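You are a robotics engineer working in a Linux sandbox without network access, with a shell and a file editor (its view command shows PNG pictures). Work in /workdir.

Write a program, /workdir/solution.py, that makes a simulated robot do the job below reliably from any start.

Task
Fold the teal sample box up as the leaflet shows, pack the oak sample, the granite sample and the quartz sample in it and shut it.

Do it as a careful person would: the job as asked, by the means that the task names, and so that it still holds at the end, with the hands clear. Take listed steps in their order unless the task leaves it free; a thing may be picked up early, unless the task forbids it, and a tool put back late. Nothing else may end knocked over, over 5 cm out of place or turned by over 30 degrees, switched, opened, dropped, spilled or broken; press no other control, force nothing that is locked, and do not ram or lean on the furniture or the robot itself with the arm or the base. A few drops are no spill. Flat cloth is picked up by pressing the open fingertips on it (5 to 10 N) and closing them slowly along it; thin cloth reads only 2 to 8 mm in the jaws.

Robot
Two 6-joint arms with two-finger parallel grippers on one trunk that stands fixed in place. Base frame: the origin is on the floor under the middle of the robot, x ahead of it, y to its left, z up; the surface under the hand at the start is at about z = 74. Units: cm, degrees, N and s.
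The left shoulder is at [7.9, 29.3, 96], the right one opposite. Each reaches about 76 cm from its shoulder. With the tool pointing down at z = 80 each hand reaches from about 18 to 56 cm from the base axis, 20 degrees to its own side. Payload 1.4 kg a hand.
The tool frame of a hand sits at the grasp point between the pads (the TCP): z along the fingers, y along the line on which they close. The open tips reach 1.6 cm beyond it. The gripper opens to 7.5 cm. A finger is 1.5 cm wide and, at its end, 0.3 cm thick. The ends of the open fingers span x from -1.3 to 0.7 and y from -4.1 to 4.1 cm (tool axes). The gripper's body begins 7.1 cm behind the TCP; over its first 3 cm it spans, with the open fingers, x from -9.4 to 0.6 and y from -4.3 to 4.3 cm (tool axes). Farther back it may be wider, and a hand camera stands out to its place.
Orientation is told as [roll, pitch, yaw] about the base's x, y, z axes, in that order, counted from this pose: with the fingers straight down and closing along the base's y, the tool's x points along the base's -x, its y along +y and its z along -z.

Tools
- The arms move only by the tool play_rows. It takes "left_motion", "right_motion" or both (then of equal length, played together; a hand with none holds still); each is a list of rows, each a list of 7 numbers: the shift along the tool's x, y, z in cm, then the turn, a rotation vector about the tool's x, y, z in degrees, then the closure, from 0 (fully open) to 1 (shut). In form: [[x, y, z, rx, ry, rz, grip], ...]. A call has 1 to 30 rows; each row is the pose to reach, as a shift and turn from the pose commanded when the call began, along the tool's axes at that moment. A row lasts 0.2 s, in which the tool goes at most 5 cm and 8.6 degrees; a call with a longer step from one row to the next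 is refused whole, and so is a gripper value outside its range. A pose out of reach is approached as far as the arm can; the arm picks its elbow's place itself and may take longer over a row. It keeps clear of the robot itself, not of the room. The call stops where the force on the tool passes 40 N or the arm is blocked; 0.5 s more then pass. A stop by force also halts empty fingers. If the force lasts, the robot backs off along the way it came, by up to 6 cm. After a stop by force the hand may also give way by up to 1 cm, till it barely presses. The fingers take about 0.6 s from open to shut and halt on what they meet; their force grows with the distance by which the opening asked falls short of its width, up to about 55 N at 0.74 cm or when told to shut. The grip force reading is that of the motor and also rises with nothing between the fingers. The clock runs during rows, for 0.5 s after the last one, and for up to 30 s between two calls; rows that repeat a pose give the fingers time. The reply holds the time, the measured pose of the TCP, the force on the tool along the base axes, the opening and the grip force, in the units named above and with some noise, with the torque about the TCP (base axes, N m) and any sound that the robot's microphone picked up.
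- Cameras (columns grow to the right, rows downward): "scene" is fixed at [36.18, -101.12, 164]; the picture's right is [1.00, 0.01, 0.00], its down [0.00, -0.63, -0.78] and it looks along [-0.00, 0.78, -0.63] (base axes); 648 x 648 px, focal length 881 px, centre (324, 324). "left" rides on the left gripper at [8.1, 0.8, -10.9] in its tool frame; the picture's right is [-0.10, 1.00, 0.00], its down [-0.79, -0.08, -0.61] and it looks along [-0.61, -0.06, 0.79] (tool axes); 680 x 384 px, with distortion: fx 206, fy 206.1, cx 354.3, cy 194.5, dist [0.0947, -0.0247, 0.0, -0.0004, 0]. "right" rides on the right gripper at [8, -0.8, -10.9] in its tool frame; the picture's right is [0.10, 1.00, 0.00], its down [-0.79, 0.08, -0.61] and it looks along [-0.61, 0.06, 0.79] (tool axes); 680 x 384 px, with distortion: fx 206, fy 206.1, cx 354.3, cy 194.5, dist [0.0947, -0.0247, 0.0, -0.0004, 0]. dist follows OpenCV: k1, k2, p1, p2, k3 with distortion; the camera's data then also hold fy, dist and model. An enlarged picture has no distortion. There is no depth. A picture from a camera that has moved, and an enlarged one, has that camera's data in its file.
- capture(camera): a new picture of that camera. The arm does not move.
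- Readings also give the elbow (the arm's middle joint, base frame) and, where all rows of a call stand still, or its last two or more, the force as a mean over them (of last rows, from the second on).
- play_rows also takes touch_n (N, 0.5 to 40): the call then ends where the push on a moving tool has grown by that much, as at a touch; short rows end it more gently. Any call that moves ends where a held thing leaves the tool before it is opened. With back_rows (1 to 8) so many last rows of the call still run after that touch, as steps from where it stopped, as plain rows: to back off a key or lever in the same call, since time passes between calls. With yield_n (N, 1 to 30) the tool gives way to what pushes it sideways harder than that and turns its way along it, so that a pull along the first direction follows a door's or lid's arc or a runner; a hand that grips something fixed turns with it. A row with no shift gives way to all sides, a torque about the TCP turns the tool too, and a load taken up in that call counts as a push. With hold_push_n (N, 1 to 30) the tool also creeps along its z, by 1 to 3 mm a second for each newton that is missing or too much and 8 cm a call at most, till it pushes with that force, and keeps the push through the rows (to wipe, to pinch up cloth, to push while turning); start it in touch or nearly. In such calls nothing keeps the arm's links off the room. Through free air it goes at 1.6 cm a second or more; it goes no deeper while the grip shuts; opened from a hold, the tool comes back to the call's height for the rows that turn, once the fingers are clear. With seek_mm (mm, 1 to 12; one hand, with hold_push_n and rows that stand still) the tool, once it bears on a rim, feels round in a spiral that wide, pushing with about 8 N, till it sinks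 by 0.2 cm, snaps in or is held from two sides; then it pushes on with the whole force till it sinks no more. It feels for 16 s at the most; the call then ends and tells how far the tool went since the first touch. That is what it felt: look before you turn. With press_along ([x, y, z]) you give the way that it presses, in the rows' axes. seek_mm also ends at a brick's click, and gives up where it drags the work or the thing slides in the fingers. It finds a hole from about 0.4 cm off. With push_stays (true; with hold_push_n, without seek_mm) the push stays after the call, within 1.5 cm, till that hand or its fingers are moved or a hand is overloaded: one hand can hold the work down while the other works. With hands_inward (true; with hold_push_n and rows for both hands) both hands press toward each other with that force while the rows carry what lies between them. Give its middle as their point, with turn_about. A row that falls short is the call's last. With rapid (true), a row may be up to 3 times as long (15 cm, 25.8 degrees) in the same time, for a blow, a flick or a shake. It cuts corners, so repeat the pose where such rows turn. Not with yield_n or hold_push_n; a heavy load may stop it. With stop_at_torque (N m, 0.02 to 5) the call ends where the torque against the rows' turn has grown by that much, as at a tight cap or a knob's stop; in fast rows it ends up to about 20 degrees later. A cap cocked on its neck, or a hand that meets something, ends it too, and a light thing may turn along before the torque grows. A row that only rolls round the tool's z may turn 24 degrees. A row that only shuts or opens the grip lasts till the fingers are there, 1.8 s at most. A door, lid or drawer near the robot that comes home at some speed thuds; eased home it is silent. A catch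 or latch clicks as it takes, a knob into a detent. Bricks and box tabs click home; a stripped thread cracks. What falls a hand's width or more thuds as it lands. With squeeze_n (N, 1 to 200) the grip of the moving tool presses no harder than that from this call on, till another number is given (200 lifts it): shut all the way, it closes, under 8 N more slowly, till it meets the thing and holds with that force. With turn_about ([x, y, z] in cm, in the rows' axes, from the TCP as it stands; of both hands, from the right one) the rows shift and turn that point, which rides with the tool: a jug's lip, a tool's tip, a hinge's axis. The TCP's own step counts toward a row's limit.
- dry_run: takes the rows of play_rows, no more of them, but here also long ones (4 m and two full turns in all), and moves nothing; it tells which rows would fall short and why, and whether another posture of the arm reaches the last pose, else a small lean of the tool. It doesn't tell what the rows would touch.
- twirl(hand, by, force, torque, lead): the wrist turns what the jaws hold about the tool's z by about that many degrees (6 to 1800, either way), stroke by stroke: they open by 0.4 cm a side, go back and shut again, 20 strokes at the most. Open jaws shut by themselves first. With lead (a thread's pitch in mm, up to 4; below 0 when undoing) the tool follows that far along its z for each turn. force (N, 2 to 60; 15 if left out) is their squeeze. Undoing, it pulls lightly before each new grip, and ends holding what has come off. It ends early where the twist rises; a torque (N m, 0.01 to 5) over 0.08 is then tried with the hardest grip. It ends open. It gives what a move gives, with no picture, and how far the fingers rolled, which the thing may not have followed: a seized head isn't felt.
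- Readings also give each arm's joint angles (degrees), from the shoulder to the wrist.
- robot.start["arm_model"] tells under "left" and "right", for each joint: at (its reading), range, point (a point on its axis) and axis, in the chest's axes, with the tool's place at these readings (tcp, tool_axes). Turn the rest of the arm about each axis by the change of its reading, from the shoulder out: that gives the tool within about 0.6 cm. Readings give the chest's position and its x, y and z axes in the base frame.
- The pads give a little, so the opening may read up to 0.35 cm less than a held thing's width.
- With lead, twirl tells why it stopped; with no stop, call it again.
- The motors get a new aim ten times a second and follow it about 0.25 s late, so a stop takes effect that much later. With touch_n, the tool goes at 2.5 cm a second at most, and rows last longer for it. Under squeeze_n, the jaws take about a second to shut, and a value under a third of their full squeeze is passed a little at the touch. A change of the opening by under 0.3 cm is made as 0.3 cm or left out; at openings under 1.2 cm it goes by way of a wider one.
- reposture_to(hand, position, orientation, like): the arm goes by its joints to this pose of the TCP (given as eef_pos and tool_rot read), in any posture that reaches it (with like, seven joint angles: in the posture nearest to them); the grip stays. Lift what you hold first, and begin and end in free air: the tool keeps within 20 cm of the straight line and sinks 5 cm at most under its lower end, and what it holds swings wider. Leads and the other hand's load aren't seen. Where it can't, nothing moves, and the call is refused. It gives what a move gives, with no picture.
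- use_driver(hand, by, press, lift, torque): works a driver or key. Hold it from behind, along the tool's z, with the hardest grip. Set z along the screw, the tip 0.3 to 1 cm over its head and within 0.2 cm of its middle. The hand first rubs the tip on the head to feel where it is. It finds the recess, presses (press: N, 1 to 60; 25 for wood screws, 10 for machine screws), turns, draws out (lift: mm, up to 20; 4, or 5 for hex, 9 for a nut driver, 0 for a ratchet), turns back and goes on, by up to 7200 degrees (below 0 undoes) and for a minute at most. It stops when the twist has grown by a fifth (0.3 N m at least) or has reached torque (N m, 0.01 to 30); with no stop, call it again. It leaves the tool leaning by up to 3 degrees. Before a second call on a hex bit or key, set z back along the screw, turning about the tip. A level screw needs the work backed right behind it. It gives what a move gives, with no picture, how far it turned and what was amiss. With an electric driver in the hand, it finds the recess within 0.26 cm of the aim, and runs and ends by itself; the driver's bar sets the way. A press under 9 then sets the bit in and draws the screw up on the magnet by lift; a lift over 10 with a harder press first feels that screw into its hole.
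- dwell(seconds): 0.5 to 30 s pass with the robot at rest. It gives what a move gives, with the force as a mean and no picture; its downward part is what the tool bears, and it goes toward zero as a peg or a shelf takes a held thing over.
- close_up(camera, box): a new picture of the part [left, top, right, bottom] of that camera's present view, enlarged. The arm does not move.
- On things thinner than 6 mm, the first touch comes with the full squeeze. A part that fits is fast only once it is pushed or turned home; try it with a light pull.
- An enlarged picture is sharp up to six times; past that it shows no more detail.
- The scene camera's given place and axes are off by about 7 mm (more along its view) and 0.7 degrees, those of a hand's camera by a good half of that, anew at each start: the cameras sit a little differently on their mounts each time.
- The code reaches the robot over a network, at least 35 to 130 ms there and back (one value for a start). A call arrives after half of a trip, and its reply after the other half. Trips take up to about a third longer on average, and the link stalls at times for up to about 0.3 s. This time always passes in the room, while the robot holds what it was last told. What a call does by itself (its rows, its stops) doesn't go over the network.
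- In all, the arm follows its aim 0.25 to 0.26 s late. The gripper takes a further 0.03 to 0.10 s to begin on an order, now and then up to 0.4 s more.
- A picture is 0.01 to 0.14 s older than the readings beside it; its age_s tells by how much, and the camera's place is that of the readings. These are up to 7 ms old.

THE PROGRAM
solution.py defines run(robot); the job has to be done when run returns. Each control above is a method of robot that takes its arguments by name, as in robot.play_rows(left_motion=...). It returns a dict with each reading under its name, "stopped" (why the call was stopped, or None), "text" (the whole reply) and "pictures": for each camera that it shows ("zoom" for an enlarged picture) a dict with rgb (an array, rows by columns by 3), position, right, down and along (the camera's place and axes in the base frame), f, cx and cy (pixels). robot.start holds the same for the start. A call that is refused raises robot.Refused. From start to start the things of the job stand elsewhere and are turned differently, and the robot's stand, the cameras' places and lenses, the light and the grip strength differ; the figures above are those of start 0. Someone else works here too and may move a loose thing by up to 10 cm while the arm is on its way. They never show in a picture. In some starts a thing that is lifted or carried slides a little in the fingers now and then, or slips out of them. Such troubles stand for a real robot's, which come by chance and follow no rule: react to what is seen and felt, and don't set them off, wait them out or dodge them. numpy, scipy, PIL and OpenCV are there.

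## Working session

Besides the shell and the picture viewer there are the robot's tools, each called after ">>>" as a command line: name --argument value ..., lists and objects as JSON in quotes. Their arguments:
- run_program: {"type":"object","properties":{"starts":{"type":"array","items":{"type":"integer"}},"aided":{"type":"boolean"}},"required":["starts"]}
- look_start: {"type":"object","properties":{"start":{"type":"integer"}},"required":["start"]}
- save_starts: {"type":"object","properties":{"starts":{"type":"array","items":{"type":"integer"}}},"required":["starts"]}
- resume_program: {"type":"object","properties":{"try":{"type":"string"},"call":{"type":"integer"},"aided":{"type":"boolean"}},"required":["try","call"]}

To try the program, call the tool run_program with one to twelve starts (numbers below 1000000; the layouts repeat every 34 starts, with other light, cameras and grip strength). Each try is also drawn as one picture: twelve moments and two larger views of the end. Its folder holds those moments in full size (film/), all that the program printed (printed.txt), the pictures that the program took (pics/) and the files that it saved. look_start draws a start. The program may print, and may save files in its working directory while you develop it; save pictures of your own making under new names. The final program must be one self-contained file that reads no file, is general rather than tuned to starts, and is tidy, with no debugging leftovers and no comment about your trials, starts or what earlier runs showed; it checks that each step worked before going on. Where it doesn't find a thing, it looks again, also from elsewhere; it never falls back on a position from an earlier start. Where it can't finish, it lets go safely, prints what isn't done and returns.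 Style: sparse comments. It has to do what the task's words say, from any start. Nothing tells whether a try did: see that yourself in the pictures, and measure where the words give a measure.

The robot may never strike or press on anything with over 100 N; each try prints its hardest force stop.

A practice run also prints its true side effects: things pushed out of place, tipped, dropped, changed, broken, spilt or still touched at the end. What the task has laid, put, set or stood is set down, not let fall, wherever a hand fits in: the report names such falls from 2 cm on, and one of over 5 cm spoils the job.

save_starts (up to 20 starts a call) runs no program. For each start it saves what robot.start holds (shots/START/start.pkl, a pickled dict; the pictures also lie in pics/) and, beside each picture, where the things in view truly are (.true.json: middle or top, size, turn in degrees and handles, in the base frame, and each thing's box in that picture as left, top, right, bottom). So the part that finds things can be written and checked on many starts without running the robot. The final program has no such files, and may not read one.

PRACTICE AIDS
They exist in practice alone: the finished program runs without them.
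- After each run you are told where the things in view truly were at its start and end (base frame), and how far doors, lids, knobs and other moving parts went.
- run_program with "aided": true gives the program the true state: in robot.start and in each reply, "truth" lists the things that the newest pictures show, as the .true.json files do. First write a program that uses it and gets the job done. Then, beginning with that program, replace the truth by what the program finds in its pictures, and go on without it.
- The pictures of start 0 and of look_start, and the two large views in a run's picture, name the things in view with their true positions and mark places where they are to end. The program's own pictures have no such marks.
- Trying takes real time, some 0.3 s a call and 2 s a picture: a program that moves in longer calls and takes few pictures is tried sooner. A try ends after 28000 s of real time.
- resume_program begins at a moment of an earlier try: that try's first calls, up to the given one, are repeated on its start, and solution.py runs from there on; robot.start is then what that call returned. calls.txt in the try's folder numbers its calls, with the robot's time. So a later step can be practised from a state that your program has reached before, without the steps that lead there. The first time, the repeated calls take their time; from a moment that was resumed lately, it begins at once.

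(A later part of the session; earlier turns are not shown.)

```bash
cd /workdir; cat > tools/lg.sh <<'E'
#!/bin/bash
# compact log: lg.sh run [from-call]
awk -v n=${2:-0} '$1>=n' /workdir/runs/$1*/log.txt | sed -E 's/ +/ /g; s/\[ /[/g; s/ \]/]/g; s/\([01]\.[0-9]\)//g; s/the commanded pose is now the measured one//g; s/\] stopped in.*/]/' | grep -v "CHECKPOINT" | cut -c1-${3:-230}
E
chmod +x tools/lg.sh; tools/lg.sh 083
```

```text
385 raising the wings [('sweep', 'left wing'), ('sweep', 'right wing')] [1.9 0.3]
385 > sweep left wing
389 confirm 0.66 [-0.1 0. -0.]
393 hold l tip [37.6 -21.8 74.3] rpy [-26. -15. 3.] F [0.5 -0.5 8.3] w 0.00 [37.5 -21.9 74.2]
397 down r tip [58.3 -26.2 74.2] rpy [-5. -23. 101.] F [0.2 0. 0.5] w 0.00 [58.2 -26. 74.1]
398 swept r tip [49.5 -26.4 74.5] rpy [-3. -23. 100.] F [3.5 -0.2 11.9] w 0.00 [50. -26. 75.5] [1.9 0.1 13.7]
408 seen 0.87 [43.7 -7.1 179.4] ls 93 rs 92 lfe 90 rfe 91 lbe 92 rbe 92 fw 89 wt 79 iw 103 lw 98 rw 26 TRUE [43.6 -7.6 179.] ls 91 rs 91 lfe 90 rfe 90 lbe 91 rbe 91 fw 89 wt 92 iw 88 lw 96 rw 27
408 raising the wings [('sweep', 'right wing')] [0.1]
408 station 1.5 [35. 8. 198.] 6
408 bring [35. 8. 198.] left side []
408 > slide left side
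412 confirm 0.87 [-0.1 0.2 0.2]
414 grip r tip [53.4 -10.1 76.3] rpy [3. 0. -91.] F [0.2 -0.3 0.7] w 0.27 [53.2 -10.2 76.3]
425 seen 0.90 [35. 8. 197.9] ls 92 rs 92 lfe 90 rfe 90 lbe 92 rbe 92 fw 90 wt 79 iw 102 lw 96 rw 26 TRUE [34.9 7.3 -162.] ls 92 rs 91 lfe 90 rfe 90 lbe 91 rbe 91 fw 89 wt 92 iw 88 lw 96 rw 27
425 raising the wings [('sweep', 'right wing')] [2.1]
425 > sweep right wing
428 confirm 0.94 [-0.3 0. 0.3]
432 hold r tip [41.1 -18.2 74.] rpy [-8. 12. -91.] F [0.2 0.2 17.9] w 0.00 [41.2 -17.8 74.3]
436 down l tip [27.5 -16.6 74.4] rpy [19. -15. -82.] F [-0.9 0.8 3.2] w 0.00 [27.5 -16.5 74.1]
437 swept l tip [32.2 -13.8 74.1] rpy [14. -13. -82.] F [-5.7 -1.2 11.6] w 0.00 [35.2 -14. 75.6] [-1.8 -0.5 13.7]
447 seen 0.85 [35.1 7.9 197.8] ls 92 rs 92 lfe 90 rfe 90 lbe 92 rbe 92 fw 89 wt 79 iw 103 lw 96 rw 51 TRUE [35. 7.4 -162.] ls 92 rs 91 lfe 90 rfe 90 lbe 91 rbe 91 fw 89 wt 92 iw 88 lw 96 rw 51
447 raising the wings [('sweep', 'right wing')] [2.]
447 > sweep right wing
450 confirm 0.94 [-0.3 0.1 0.3]
454 hold r tip [41.5 -18.2 74.] rpy [-13. 7. -91.] F [0.2 0.8 17.6] w 0.00 [41.2 -17.9 74.3]
458 down l tip [28.5 -16.2 74.2] rpy [15. -6. -101.] F [-0.6 1. 2.3] w 0.00 [28.6 -16.2 74.1]
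459 swept l tip [32.1 -13.9 73.9] rpy [9. -5. -101.] F [-6.3 -0.8 11.1] w 0.00 [35.3 -14. 75.6] [-1.9 -0.5 13.7]
469 seen 0.87 [35.1 8. 197.7] ls 92 rs 92 lfe 90 rfe 89 lbe 92 rbe 92 fw 89 wt 79 iw 102 lw 96 rw 54 TRUE [35.1 7.4 -162.] ls 92 rs 91 lfe 90 rfe 90 lbe 91 rbe 91 fw 89 wt 92 iw 88 lw 96 rw 55
469 raising the wings [('sweep', 'right wing')] [1.9]
469 > sweep right wing
472 confirm 0.94 [-0.2 0.1 0.2]
476 hold r tip [45. -16.9 73.9] rpy [-0. -0. -90.] F [0.8 0.5 15.6] w 0.00 [45.1 -16.7 74.3]
480 down l tip [28.7 -16.2 74.3] rpy [23. -8. -102.] F [-0.8 0.7 2.8] w 0.00 [28.7 -16.1 74.1]
481 swept l tip [32.2 -13.6 74.] rpy [17. -7. -102.] F [-6.1 -1.8 13.4] w 0.00 [35.3 -14. 75.6] [-1.9 -0.5 13.7]
491 seen 0.89 [35.4 8.2 197.2] ls 92 rs 92 lfe 90 rfe 89 lbe 92 rbe 92 fw 89 wt 79 iw 101 lw 96 rw 55 TRUE [35.4 7.5 -163.] ls 92 rs 91 lfe 90 rfe 90 lbe 91 rbe 91 fw 89 wt 92 iw 88 lw 96 rw 55
491 raising the wings [('sweep', 'right wing')] [1.5]
491 > sweep right wing
494 confirm 0.88 [-0.3 -0.2 0.2]
498 hold l tip [41.7 -5.2 73.8] rpy [-14. -0. -0.] F [-0.2 0.9 17.7] w 0.00 [41.8 -5.6 74.2]
501 down r tip [29. -15.8 74.2] rpy [-8. -0. 120.] F [-0.1 0.2 0.7] w 0.00 [28.9 -15.8 74.1]
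502 swept r tip [34.7 -13.8 74.9] rpy [-7. -1. 120.] F [-0.4 0.1 5.] w 0.00 [35.4 -13.8 75.6] [-1.9 -0.5 13.7]
512 seen 0.88 [35.5 8.2 197.2] ls 92 rs 92 lfe 90 rfe 89 lbe 92 rbe 93 fw 89 wt 79 iw 101 lw 95 rw 88 TRUE [35.4 7.5 -163.] ls 92 rs 91 lfe 90 rfe 90 lbe 91 rbe 91 fw 89 wt 92 iw 88 lw 96 rw 87
512 raising the flap [('crease', 'flap')] [2.1]
512 > crease flap
515 confirm 0.91 [-0.2 -0.1 0.2]
518 landed r tip [44.6 -19.8 74.] rpy [2. -5. 17.] F [-0.1 -0.9 2.6] w 7.49 [-0. -0.1 -0.1]
521 bear r tip [44.3 -19.6 73.6] rpy [3. -4. 17.] F [2.1 -6.4 26.4] w 7.45 [-0.4 0.1 -0.4] [-0.4 0.1 -0.8] cop -2.6
522 clamp r tip [44.2 -19.4 73.6] rpy [3. -4. 17.] F [2.2 -4.9 27.] w 6.69 17.6
523 rolled r tip [44.2 -18.4 75.4] rpy [-32. -4. 20.] F [1.6 -7.5 25.9] w 5.59
532 seen 0.90 [35.2 8.9 197.] ls 92 rs 92 lfe 90 rfe 89 lbe 92 rbe 92 fw 89 wt 80 iw 101 lw 96 rw 87 f 23 TRUE [35.1 8.3 -163.] ls 92 rs 91 lfe 90 rfe 90 lbe 90 rbe 91 fw 89 wt 92 iw 88 lw 96 rw 87 f 26
532 raising the flap [('sweep', 'flap')] [2.5]
532 > sweep flap
535 confirm 0.86 [-0.2 -0.1 0.1]
539 hold l tip [38.5 -8.4 73.9] rpy [-7. 12. 59.] F [-0.1 0.2 18.] w 0.00 [38.5 -8.8 74.2]
543 down r tip [44.9 -23.5 74.1] rpy [-9. 14. -61.] F [-0.9 -0.2 1.] w 0.00 [45.1 -23.4 74.2]
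544 swept r tip [42.5 -16.2 75.3] rpy [-9. 15. -61.] F [1.2 -2.7 2.5] w 0.00 [43.1 -17.1 76.6] [2. -6.5 9.9]
554 seen 0.87 [35.2 8.9 197.1] ls 92 rs 92 lfe 90 rfe 88 lbe 91 rbe 92 fw 89 wt 80 iw 101 l 3 lw 96 rw 87 f 82 TRUE [35.1 8.2 -163.] ls 92 rs 91 lfe 90 rfe 90 lbe 90 rbe 91 fw 89 wt 92 iw 88 lw 96 rw 87 f 83
570 samples {'oak': ((1.5065395339953829), ([32.8, 25.1, 6.3])), 'granite': ((1.4180871741857586), ([25.8, -46.8, -0.1])), 'quartz': ((1.591132630981192), ([39.7, -45. , 14.5]))} leaflet [60.4 -3. 6.1] edge 15.8
570 packing the samples [('carry', 'oak')] [2.6]
570 > carry oak
573 glance 1.51 oak [32.9 24.7 7.] [0.1 0.4 0.6] [32.9, 24.1, 75.0]
575 grip l tip [32.7 25. 74.7] rpy [-0. 0. 6.] F [0.2 0.3 1.3] w 4.56 [32.8 25.1 74.7]
580 put l tip [35.4 8.5 74.9] rpy [0. -0. -73.] F [-0.1 0.7 8.3] w 4.52 [35.3 8.6 74.9]
585 glance 1.53 oak [35.4 8.2 287.1] [0.4 0. 0.] [35.4, 7.8, 75.3]
591 seen 0.87 [35.1 8.9 197.2] ls 92 rs 92 lfe 93 rfe 88 lbe 91 rbe 92 fw 89 wt 80 iw 100 lw 96 rw 87 f 82 TRUE [35.1 8.2 -163.] ls 92 rs 91 lfe 90 rfe 90 lbe 90 rbe 91 fw 89 wt 92 iw 88 lw 96 rw 87 f 83
591 packing the samples [('carry', 'granite')] [0.4]
591 > carry granite
594 glance 1.46 granite [25.9 -46.9 -0.8] [0.2 0.1 0.7] [25.8, -47.2, 75.0]
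596 grip r tip [25.7 -46.7 74.6] rpy [-0. -0. 0.] F [-0.6 0.7 0.8] w 4.60 [25.8 -46.8 74.7]
604 put r tip [29.9 7.1 75.2] rpy [-0. -0. 107.] F [-0.3 -0.4 6.] w 4.60 [30. 7. 74.9]
609 glance 1.32 granite [29.7 7.7 286.4] [0.8 0.1 0.8] [29.9, 6.5, 75.3]
616 seen 0.90 [35.1 8.9 197.3] ls 92 rs 90 lfe 93 rfe 88 lbe 91 rbe 92 fw 90 wt 80 iw 100 l 4 lw 96 rw 87 f 82 TRUE [35. 8.2 -163.] ls 92 rs 89 lfe 90 rfe 90 lbe 90 rbe 91 fw 89 wt 92 iw 88 lw 96 rw 87 f 83
616 packing the samples [('carry', 'quartz')] [1.]
616 > carry quartz
619 glance 1.55 quartz [39.5 -45.3 15.5] [0.3 0.2 1.] [39.5, -45.6, 75.0]
621 grip r tip [39.7 -45. 74.7] rpy [-0. -20. 15.] F [0.4 0.1 1.3] w 4.60 [39.7 -45. 74.7]
628 put r tip [40.5 10.4 75.3] rpy [-0. -20. 107.] F [0.2 -0.2 7.4] w 4.60 [40.4 10.2 74.9]
633 glance 1.35 quartz [40.4 10.9 287.5] [0.6 0.2 0.3] [40.4, 9.4, 75.3]
639 seen 0.88 [35.2 8.8 197.4] ls 90 rs 89 lfe 93 rfe 88 lbe 92 rbe 92 fw 90 wt 80 iw 100 l 3 lw 96 rw 87 f 82 TRUE [35.1 8.3 -163.] ls 89 rs 89 lfe 90 rfe 90 lbe 90 rbe 91 fw 89 wt 91 iw 88 lw 96 rw 87 f 83
639 shutting the lid [('lift_lid', None)] [3.6]
639 > lift_lid 
643 confirm 0.85 [-0.1 0.1 0.2]
645 grip r tip [33.3 -16.4 75.7] rpy [-0. -20. 108.] F [0.3 -0.3 0.8] w 0.27 [33.5 -16.4 75.8]
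654 seen 0.89 [35.2 9. 197.2] ls 91 rs 90 lfe 95 rfe 88 lbe 91 rbe 92 fw 91 wt 81 iw 100 l 4 lw 96 rw 87 f 81 TRUE [35.1 8.3 -163.] ls 89 rs 89 lfe 90 rfe 90 lbe 90 rbe 91 fw 89 wt 91 iw 88 bw 5 lw 96 rw 87 f 83
654 shutting the lid [('lift_lid', None)] [3.6]
654 > lift_lid 
658 confirm 0.87 [-0.1 -0. 0.2]
660 grip r tip [33.3 -16.2 75.6] rpy [-0. -20. 107.] F [-0. -0.4 0.6] w 0.27 [33.3 -16.2 75.8]
669 seen 0.89 [35.1 9. 196.8] ls 91 rs 90 lfe 95 rfe 88 lbe 91 rbe 92 fw 91 wt 81 iw 100 bw 4 l 4 lw 96 rw 87 f 81 TRUE [35. 8.4 -163.] ls 89 rs 89 lfe 90 rfe 90 lbe 90 rbe 91 fw 89 wt 91 iw 88 bw 7 lw 96 rw 87 f 83
669 shutting the lid [('shut', None)] [1.8]
669 > shut 
673 confirm 0.90 [-0.1 -0.2 -0.]
674 swung r tip [34.8 8.7 83.6] rpy [5. 20. -59.] F [-0.6 -0.5 1.6] w 0.00 [35.2 8.8 83.3]
675 TRUE [34.8 9.2 -161.] ls 89 rs 89 lfe 90 rfe 90 lbe 90 rbe 91 fw 89 wt 91 iw 88 bw 90 l 59 lw 96 rw 87 f 83
678 tuck l tip [33.1 14.9 83.5] rpy [-31. 2. 19.] F [-1.4 1.8 0.2] w 0.00 [33.3 15.1 83.2]
679 TRUE [34.8 9.2 -161.] ls 89 rs 89 lfe 90 rfe 90 lbe 90 rbe 91 fw 89 wt 91 iw 88 bw 90 l 59 lw 96 rw 87 f 117
680 lower r tip [34.7 9. 82.1] rpy [4. 20. -59.] F [-1.1 -1.3 3.1] w 0.00 [35. 9.4 81.9]
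680 tuck l tip [33.3 15.2 81.4] rpy [-31. 1. 19.] F [-0.4 1. -0.] w 0.00 [33.1 15.7 80.8]
681 TRUE [34.8 9.2 -161.] ls 89 rs 89 lfe 90 rfe 90 lbe 90 rbe 91 fw 89 wt 91 iw 88 bw 86 l 74 lw 96 rw 87 f 122
682 lower r tip [34.6 9.1 81.3] rpy [4. 19. -59.] F [0.1 -0.9 6.1] w 0.00 [34.9 9.6 80.8]
682 tuck l tip [33.2 15.5 80.6] rpy [-31. 1. 19.] F [-1. 1.7 -1.] w 0.00 [33. 16. 80.2]
683 TRUE [34.8 9.1 -161.] ls 89 rs 89 lfe 90 rfe 90 lbe 89 rbe 89 fw 89 wt 91 iw 88 bw 86 l 80 lw 96 rw 88 f 123
686 pressed r tip [34.5 8.7 78.9] rpy [3. 17. -60.] F [-0.4 -0.9 15.7] w 0.00 [34.9 9.8 79.2]
687 TRUE [34.8 9.1 -161.] ls 89 rs 90 lfe 90 rfe 90 lbe 90 rbe 90 fw 89 wt 91 iw 88 bw 88 l 95 lw 96 rw 88 f 85
695 seen 0.73 [35. 9.9 198.6] ls 91 rs 90 lfe 95 rfe 88 lbe 91 rbe 92 fw 90 wt 81 iw 100 bw 88 l 77 lw 96 rw 87 TRUE [34.8 9.1 -161.] ls 90 rs 90 lfe 90 rfe 90 lbe 89 rbe 90 fw 89 wt 91 iw 88 bw 87 l 88 lw 96 rw 88 f 90
695 shutting the lid [('shut', None)] [1.9]
695 > shut 
699 confirm 0.61 [-0.1 -0. 0.2]
700 swung r tip [34.7 9.5 83.] rpy [3. 5. -60.] F [-0.1 -0.5 0.3] w 0.00 [35.1 9.6 83.3]
701 TRUE [34.8 9.1 -161.] ls 90 rs 90 lfe 90 rfe 90 lbe 89 rbe 90 fw 89 wt 91 iw 88 bw 87 l 88 lw 96 rw 88 f 90
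704 tuck l tip [37.4 16.5 84.2] rpy [-40. -22. 9.] F [0.1 0.5 0.5] w 0.00 [36.7 17.2 83.2]
705 TRUE [34.8 9.1 -161.] ls 90 rs 90 lfe 90 rfe 90 lbe 89 rbe 90 fw 89 wt 91 iw 88 bw 87 l 88 lw 96 rw 88 f 90
706 lower r tip [34.4 9.8 81.3] rpy [3. 4. -60.] F [-0.2 -0.7 0.3] w 0.00 [34.9 10.2 81.9]
706 tuck l tip [37.2 16.9 81.8] rpy [-40. -21. 10.] F [0.3 -0.4 0.5] w 0.00 [36.5 17.8 80.8]
707 TRUE [34.8 9.1 -161.] ls 90 rs 90 lfe 90 rfe 90 lbe 89 rbe 90 fw 89 wt 91 iw 88 bw 87 l 88 lw 96 rw 88 f 90
708 lower r tip [34.1 9.5 79.7] rpy [2. 3. -60.] F [-0.7 -0.9 0.9] w 0.00 [34.8 10.5 80.8]
708 tuck l tip [37.1 17.1 81.2] rpy [-40. -21. 10.] F [-0.1 -0.7 0.7] w 0.00 [36.4 18. 80.2]
709 TRUE [34.8 9.1 -161.] ls 90 rs 90 lfe 90 rfe 90 lbe 89 rbe 90 fw 89 wt 91 iw 88 bw 87 l 90 lw 96 rw 88 f 89
712 pressed r tip [34. 9.2 78.8] rpy [1. 3. -60.] F [-0.8 -1. 15.7] w 0.00 [34.7 10.6 79.2]
713 TRUE [34.8 9.1 -161.] ls 90 rs 90 lfe 90 rfe 90 lbe 89 rbe 90 fw 89 wt 91 iw 88 bw 88 l 95 lw 96 rw 88 f 85
721 seen 0.91 [34.9 9.8 198.7] ls 92 rs 89 lfe 95 rfe 88 lbe 91 rbe 92 fw 90 wt 81 iw 100 bw 88 l 91 lw 96 rw 87 f 62 TRUE [34.8 9.2 -161.] ls 90 rs 90 lfe 90 rfe 90 lbe 89 rbe 90 fw 89 wt 91 iw 88 bw 88 l 95 lw 96 rw 88 f 85
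```

View /workdir/runs/083_start25/film.png

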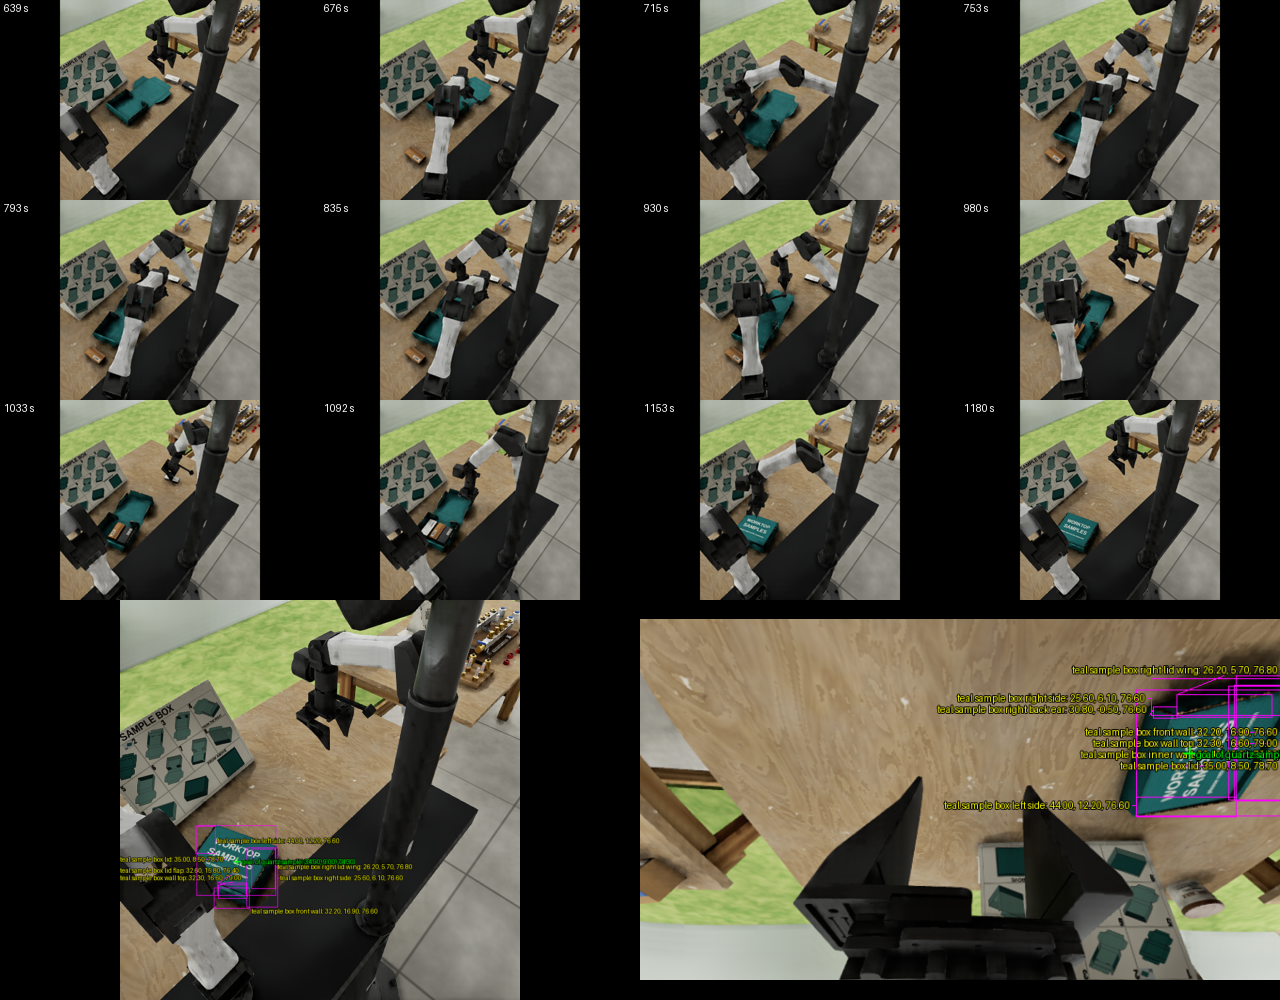

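```bash
cd /workdir
cat sight.py room.py
```

```text
from box import *

# ---- Seeing the box

APEX = np.array([[.45, -3.98, 1.6], [.45, 3.98, 1.6]])
ARM_SPREAD = np.array([.7, .6, .6, 3, 3, 2, 1.2, 1.2, 1, .35, .35, .35, .45, .45, .45])


class View:
    """A picture without distortion and the true pose of its camera."""

    def __init__(self, picture, arm=None):
        self.rgb, self.f, self.centre = picture['rgb'], picture['f'], np.array([picture['cx'], picture['cy']]) - .5
        self.arm, self.given, self.slip, self.width = arm, camera_pose(picture), np.zeros(6), arm and arm.width
        self.spread = np.repeat([.08, .2] if arm else [1, .8], 3)
        if arm:
            R = self.given[1] @ arm.mount[1].T
            self.reading = arm.nominal.inverse(self.given[0] - R @ arm.mount[0], R)
        self.place()
        self.smooth = cv2.GaussianBlur(self.rgb.astype(np.float32), (0, 0), .7)
        self.light = self.smooth.sum(-1)
        tint = self.smooth @ np.float32([-2, 1, 1]) / (self.light + 12)
        usual = np.median(self.light[tint > .3]) if (tint > .3).mean() > .01 else np.median(self.light) / 2
        self.teal = np.clip(tint / .4, -.3, 1)
        scale = self.f / (18 if arm else self.at[2] - TABLE + 30)
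        dark = cv2.morphologyEx(((self.light < .6 * usual) & (tint < .18)).astype(np.uint8), cv2.MORPH_OPEN, disc(.6 * scale))
        self.hidden = cv2.dilate(dark, disc(.3 * scale + 3)).astype(np.float32)

    def place(self):
        """Sets the camera's pose; returns how it moves with the arm's errors."""
        (self.at, self.R), moves = self.given, None
        if self.arm:
            p, R, points, axes = self.arm.chain(self.reading + self.arm.offset)
            at, turned = self.arm.lens()
            self.at, self.R, none = p + R @ at, R @ turned, np.zeros((3, 3))
            moves = np.block([[np.radians(np.cross(axes, self.at - points)).T, np.eye(3), R, none], [axes.T, none, none, R]])
        self.at, self.R = self.at + self.slip[:3], turn(self.slip[3:]) @ self.R
        return moves

    def pixels(self, points):
        d = (points - self.at) @ self.R
        depth = np.maximum(d[..., 2], 1e-3)
        return self.centre + self.f * d[..., :2] / depth[..., None], depth

    def rays(self, pixels):
        return np.concatenate([(pixels - self.centre) / self.f, np.ones(pixels.shape[:-1] + (1,))], -1) @ self.R.T


def disc(size):
    return cv2.getStructuringElement(cv2.MORPH_ELLIPSE, (int(size) | 1,) * 2)


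def sample(layer, pixels, outside=0):
    return cv2.remap(layer, pixels.astype(np.float32), None, cv2.INTER_LINEAR, borderValue=outside)


def cast(box, origin, rays):
    """Depth and tealness of the box along rays."""
    shape, rays = rays.shape[:-1], rays.reshape(-1, 3).astype(np.float32)
    depth, teal = np.full(len(rays), 1e3), np.zeros(len(rays))
    for p in BLANK:
        R, t = box.frame(p.name)
        normals = (p.normals @ R.T).astype(np.float32)
        speed = normals @ rays.T + 1e-12
        when = (p.offsets - normals @ (origin - t)).astype(np.float32)[:, None] / speed
        enter = np.where(speed < 0, when, 0)
        first = enter.max(0)
        hit = np.flatnonzero((first > 0) & (first < np.where(speed > 0, when, 1e3).min(0)) & (first < depth))
        depth[hit], teal[hit] = first[hit], p.colours[enter[:, hit].argmax(0)]
    return depth.reshape(shape), teal.reshape(shape)


def edges(box, view, span, pieces=BLANK):
    """The cut edges in view: points, their panels, normals, how far off the picture shows them, and how surely."""
    frames = [(p, *box.frame(p.name)) for p in pieces]
    points = np.concatenate([t + p.rim @ R.T for p, R, t in frames])
    along = np.concatenate([p.along @ R.T for p, R, t in frames])
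    names = np.concatenate([[p.name] * len(p.rim) for p in pieces])
    pixels, depth = view.pixels(points)
    seen = (depth > 3) & (sample(view.hidden, pixels[None], 1)[0] == 0)
    seen &= cast(box, view.at, view.rays(pixels))[0] > depth - .15
    points, along, names, depth = points[seen], along[seen], names[seen], depth[seen]
    if not len(points):
        return points, names, points, depth, depth, depth
    across = np.cross(along, points - view.at)
    across /= norm(across)[:, None]
    step = np.maximum(span / 8, .5 * depth / view.f)
    pixels = view.pixels(points[:, None] + across[:, None] * (np.arange(-14, 15) * step[:, None])[..., None])[0]
    windows = lambda a: np.lib.stride_tricks.sliding_window_view(a, 13, 1)
    model = gaussian_filter1d(cast(box, view.at, view.rays(pixels[:, 5:-5]))[1], 1.2)[:, 3:-3]
    real = windows(gaussian_filter1d(sample(view.teal, pixels), .8))
    hidden, marked = windows(sample(view.hidden, pixels, 1)).max(-1) > .5, np.ptp(model, axis=1) > .35
    model, real = model - model.mean(-1, keepdims=True), real - real.mean(-1, keepdims=True)
    match = dot(real, model[:, None]) / np.sqrt((dot(real, real) + .03) * (dot(model, model) + .01)[:, None])
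    rows, best = np.arange(len(points)), np.argmax(match - hidden - .1 * np.linspace(-1, 1, 17) ** 2, 1).clip(1, 15)
    a, b, c = (match[rows, best + i] for i in (-1, 0, 1))
    offset = (best - 8 + np.clip((c - a) / np.maximum(2 * (2 * b - a - c), 1e-3), -1, 1)) * step
    due = marked * ~hidden[:, 8] / (1 + (depth / view.f / .12) ** 2)
    return points, names, across, offset, due * np.clip((b - .55) * 4, 0, 1) * ~hidden[rows, best], due


def fit(box, views, spans, loose, shift=2., fingertips=None):
    """Fits the box to the views, and with fingertips the arms' errors too. Returns it and each panel's share of edges found."""
    arms = list(fingertips or ())
    spread = np.r_[shift, shift, 3 * shift, [loose.get(name, 1e-3) for name in HINGES], np.tile(ARM_SPREAD, len(arms)),
                   np.concatenate([view.spread for view in views])]
    first = 3 + len(HINGES)
    slips = first + 15 * len(arms)
    start = np.r_[box.pose, list(box.angle.values()), np.zeros(len(spread) - first)]
    x = np.concatenate([start[:first], *(arm.errors for arm in arms), *(view.slip for view in views)])
    for span in spans:
        J, offsets, weights, dues, owners = [], [], [], [], []
        for i, view in enumerate(views):
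            moves = view.place()
            points, names, across, offset, weight, due = edges(box, view, span)
            about = lambda at: np.radians(np.cross(points - at, across))
            rows = np.zeros((len(points), len(x)))
            rows[:, :3] = np.c_[across[:, :2], about(box.frame('floor')[1])[:, 2]]
            for k, name in enumerate(HINGES):
                middle, axis = box.crease(name)[:2]
                rows[:, 3 + k] = about(middle) @ axis * np.isin(names, [n for n in HINGES if name in lineage(n)])
            camera = rows[:, slips + 6 * i:slips + 6 * i + 6] = -np.c_[across, about(view.at)]
            if view.arm in arms:
                rows[:, first + 15 * arms.index(view.arm):][:, :15] = camera @ moves
            for collection, part in zip((J, offsets, weights, dues, owners), (rows, offset, weight, due, names)):
                collection.append(part)
        J, offsets, weights, dues, owners = map(np.concatenate, (J, offsets, weights, dues, owners))
        H, g = np.diag(spread ** -2.), (start - x) / spread ** 2
        for k, arm in enumerate(arms):
            at, axes = arm.lens()
            for apex, ray in zip(APEX, fingertips[arm]):
                across = np.cross(np.eye(3), axes @ ray) / .03
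                rows = np.zeros((3, len(x)))
                rows[:, first + 15 * k + 9:][:, :6] = np.c_[across, np.radians(np.cross(apex - at, across))]
                H, g = H + rows.T @ rows, g + rows.T @ across @ (apex - at)
        step = 0 * x
        for width in (1, .5, .25, .2, .2):
            w = weights / (1 + ((offsets - J @ step) / (width * span)) ** 2) / (span / 2) ** 2
            step = np.linalg.solve(H + J.T @ (J * w[:, None]), g + J.T @ (w * offsets))
        x = x + step
        box = Box(x[:3], zip(HINGES, x[3:first]))
        for k, arm in enumerate(arms):
            arm.errors = x[first + 15 * k:][:15]
        for i, view in enumerate(views):
            view.slip = x[slips + 6 * i:][:6]
            view.place()
    found = weights * (np.abs(offsets - J @ step) < .15)
    shares = {name: (found[owners == name].sum() + .5) / (dues[owners == name].sum() + 1) for name in PANELS}
    return box, {**shares, 'all': found.sum() / (dues.sum() + 10)}


def scan(box, views, states, span=.7):
    """The box with that set of fold angles, of those given, whose edges show best in the views."""
    moving = [p for p in BLANK if set(lineage(p.name)) & set(states[0])]

    def shown(trial):
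        found = [edges(trial, view, span, moving)[3:] for view in views]
        return sum(weight @ np.exp(-(2.5 * offset / span) ** 2) - .25 * due.sum() for offset, weight, due in found)
    return max([box] + [box.folded(state) for state in states], key=shown)


def find_fingertips(views):
    """Rays, in the camera's axes, to the tips of the open fingers, which stay dark in all the views."""
    view = views[0]
    light = np.median([v.light / np.median(v.light) for v in views], 0)
    at, axes = view.arm.mount
    rays = []
    for d in (APEX - at) @ axes:
        size = int(1.5 * view.f / d[2])
        x, y = np.maximum(view.centre + view.f * d[:2] / d[2] - size, 0).astype(int)
        part = light[y:y + 2 * size, x:x + 2 * size]
        dark = part < (np.median(part[:size // 3]) + np.percentile(part[-4:], 10)) / 2
        labels = cv2.connectedComponents(dark.astype(np.uint8))[1]
        rows, columns = np.nonzero(labels == np.bincount(labels[-1][dark[-1]]).argmax())
        top = rows < rows.min() + .08 * view.f / d[2]
        ray = np.r_[([x + columns[top].mean(), y + rows.min() - .5] - view.centre) / view.f, 1]
        rays.append(ray / norm(ray))
    return rays
from sight import *

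# ---- Seeing the table and what lies on it

SAMPLES = 'oak', 'granite', 'quartz'
SAMPLE = np.array([5, 2.3, 1])
LEAFLET_LEAN, LEAFLET = 36, np.array([.4, 21, 16.4])
FINGER_HULL = np.array([(x, y, z) for x, z, thick in ((1, 2, .6), (-1, 2, .6), (1, -5.2, 2.8), (-10, -4.5, 2)) for y in (-.3, thick)])


def ramp(value, low, high):
    return np.clip((value - low) / (high - low), 0, 1).astype(np.float32)


def table_colour(views):
    pixels = np.concatenate([view.smooth[::4, ::4].reshape(-1, 3) for view in views]) + 4
    r, g, b = np.log(pixels).T
    return np.median(pixels[(r - b > .12) & (np.abs(g - (r + b) / 2) < .12) & (g > np.percentile(g, 25))], 0)


def materials(view):
    """How much each pixel of a hand's picture looks like each material."""
    if not hasattr(view, 'materials'):
        r, g, b = np.log((view.smooth + 4) / view.arm.table_colour).transpose(2, 0, 1)
        teal = ramp(view.teal, .4, .8)
        plain = ramp(np.abs(g - (r + b) / 2), .25, .15) * (1 - teal)
        oak, grey, bright = ramp(r - b, .18, .35) * plain, ramp(b - r, .12, .24) * plain, ramp(g, -.3, .1)
        clear = np.ones_like(teal)
        p, R = view.arm.forward(view.reading + view.arm.offset)
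        for side in (1, -1):
            outline = view.pixels(p + (FINGER_HULL + Y * view.width / 2) * [1, side, 1] @ R.T)[0]
            cv2.fillConvexPoly(clear, cv2.convexHull(outline.astype(np.int32)), 0)
        view.materials = dict(teal=teal, oak=oak, grey=grey, granite=grey * (1 - bright), quartz=grey * bright,
                              table=plain - oak - grey, clear=clear)
    return view.materials


def evidence(views, material, points, unseen=.3):
    """How much the points look like a material, judged mostly by the steep views."""
    total, weight = .005 * unseen, .005
    for view in views:
        pixels, layers = view.pixels(points)[0], materials(view)
        share = sample(layers['clear'], pixels) * ((view.at[2] - points[..., 2]) / norm(points - view.at)) ** 4
        total, weight = total + share * sample(layers[material], pixels), weight + share
    return total / weight


def placed(points, poses):
    poses = np.asarray(poses, float)
    return points @ np.swapaxes(turn(Z, poses[..., 2]), -1, -2) + (poses * [1, 1, 0])[..., None, :]


def rectangle(half_length, half_width, height, count=7):
    s, t = np.linspace(-1, 1, count), np.linspace(-.6, .6, count // 2)
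    return np.c_[np.r_[grid(s, (-1, 1)), grid((-1, 1), t)] * [half_length, half_width], np.full(2 * len(s) + 2 * len(t), TABLE + height)]


def search(views, pattern, poses, step, turning):
    """The pose in which a pattern of (weight, material, points) fits the views best, and its score."""
    def scores(poses):
        return sum(weight * evidence(views, material, placed(points, poses)).mean(-1) for weight, material, points in pattern)
    found, near = [], grid(*[(-1, -.5, 0, .5, 1)] * 3) * [1, 1, turning]
    for pose in poses[np.argsort(-scores(poses))[:3]]:
        for size in step * .55 ** np.arange(5):
            score = scores(pose + size * near)
            pose = pose + size * near[score >= score.max() - 1e-3].mean(0)
        found.append((score.max(), pose))
    return max(found, key=lambda f: f[0])


def find_sample(views, name, poses, step=2, foot=0):
    top, around = rectangle(4.75, 2.05, foot + 2), rectangle(7, 4.3, foot + 1)
    pattern = [(.6, name, top), (.3, name, rectangle(3, 1, foot + 2, 5)), (.3, 'oak' if name == 'oak' else 'grey', top - 1.8 * Z),
               (-.5, name, rectangle(5.6, 2.9, foot + 2)), (.4, 'table', around), (.4, 'teal', around)]
    return search(views, pattern, poses, step, 10)


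def find_leaflet(views):
    """The middle of its foot and the way it leans."""
    face = lambda up, across: grid(up, across) @ [[sind(LEAFLET_LEAN), 0, cosd(LEAFLET_LEAN)], Y] + TABLE * Z
    foot, ends = np.linspace(-20, 20, 13), (.5, 1.5, 2.5, 4)
    pattern = [(1, 'grey', face([.7], foot)), (-1, 'grey', face([0], foot) - 1.2 * X), (.5, 'grey', face(ends, (-20.3, 20.3))),
               (-.5, 'grey', face(ends, (-22, 22))), (-1, 'table', face((3, 7, 11), foot[1::2]))]
    return search(views, pattern, grid(np.arange(40, 90, 1.5), np.arange(-40, 41, 4), np.arange(-32, 33, 4)), 3, 2)


def find_table_edge(views):
    x = np.arange(16, 46, .5)
    points = grid(x, np.arange(-44, 45, 2), [TABLE]).reshape(len(x), -1, 3)
    votes = (evidence(views, 'table', points, 0) - evidence(views, 'grey', points, 0)).mean(1)
    return x[np.argmin(np.cumsum(votes) - votes)] - .25


def find_places(views):
    """Poses in which a sample would lie well on the table."""
    places = grid(np.arange(24, 62, 3), np.arange(-63, 64, 3), (0, 90))
    around = placed(rectangle(7, 4.5, 0), places)
    return places[(evidence(views, 'table', around, 0) + evidence(views, 'teal', around, 0)).mean(-1) > .85]


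def spread_over(box, spots=grid(np.arange(-13, 14, 3.25), np.arange(-17, 32, 3), [0]), rims=True):
    inner = [box.point(p.name, *spots[(spots @ p.normals.T < p.offsets).all(1)].T) for p in BLANK if p.teal]
    return np.concatenate(inner + [box.point(p.name, *p.rim[::4].T) for p in BLANK if rims])


def find_box(views, box, poses):
    return box.moved(search(views, [(1, 'teal', spread_over(box.moved([0, 0, 0]), rims=False))], poses, 3, 4)[1])
```

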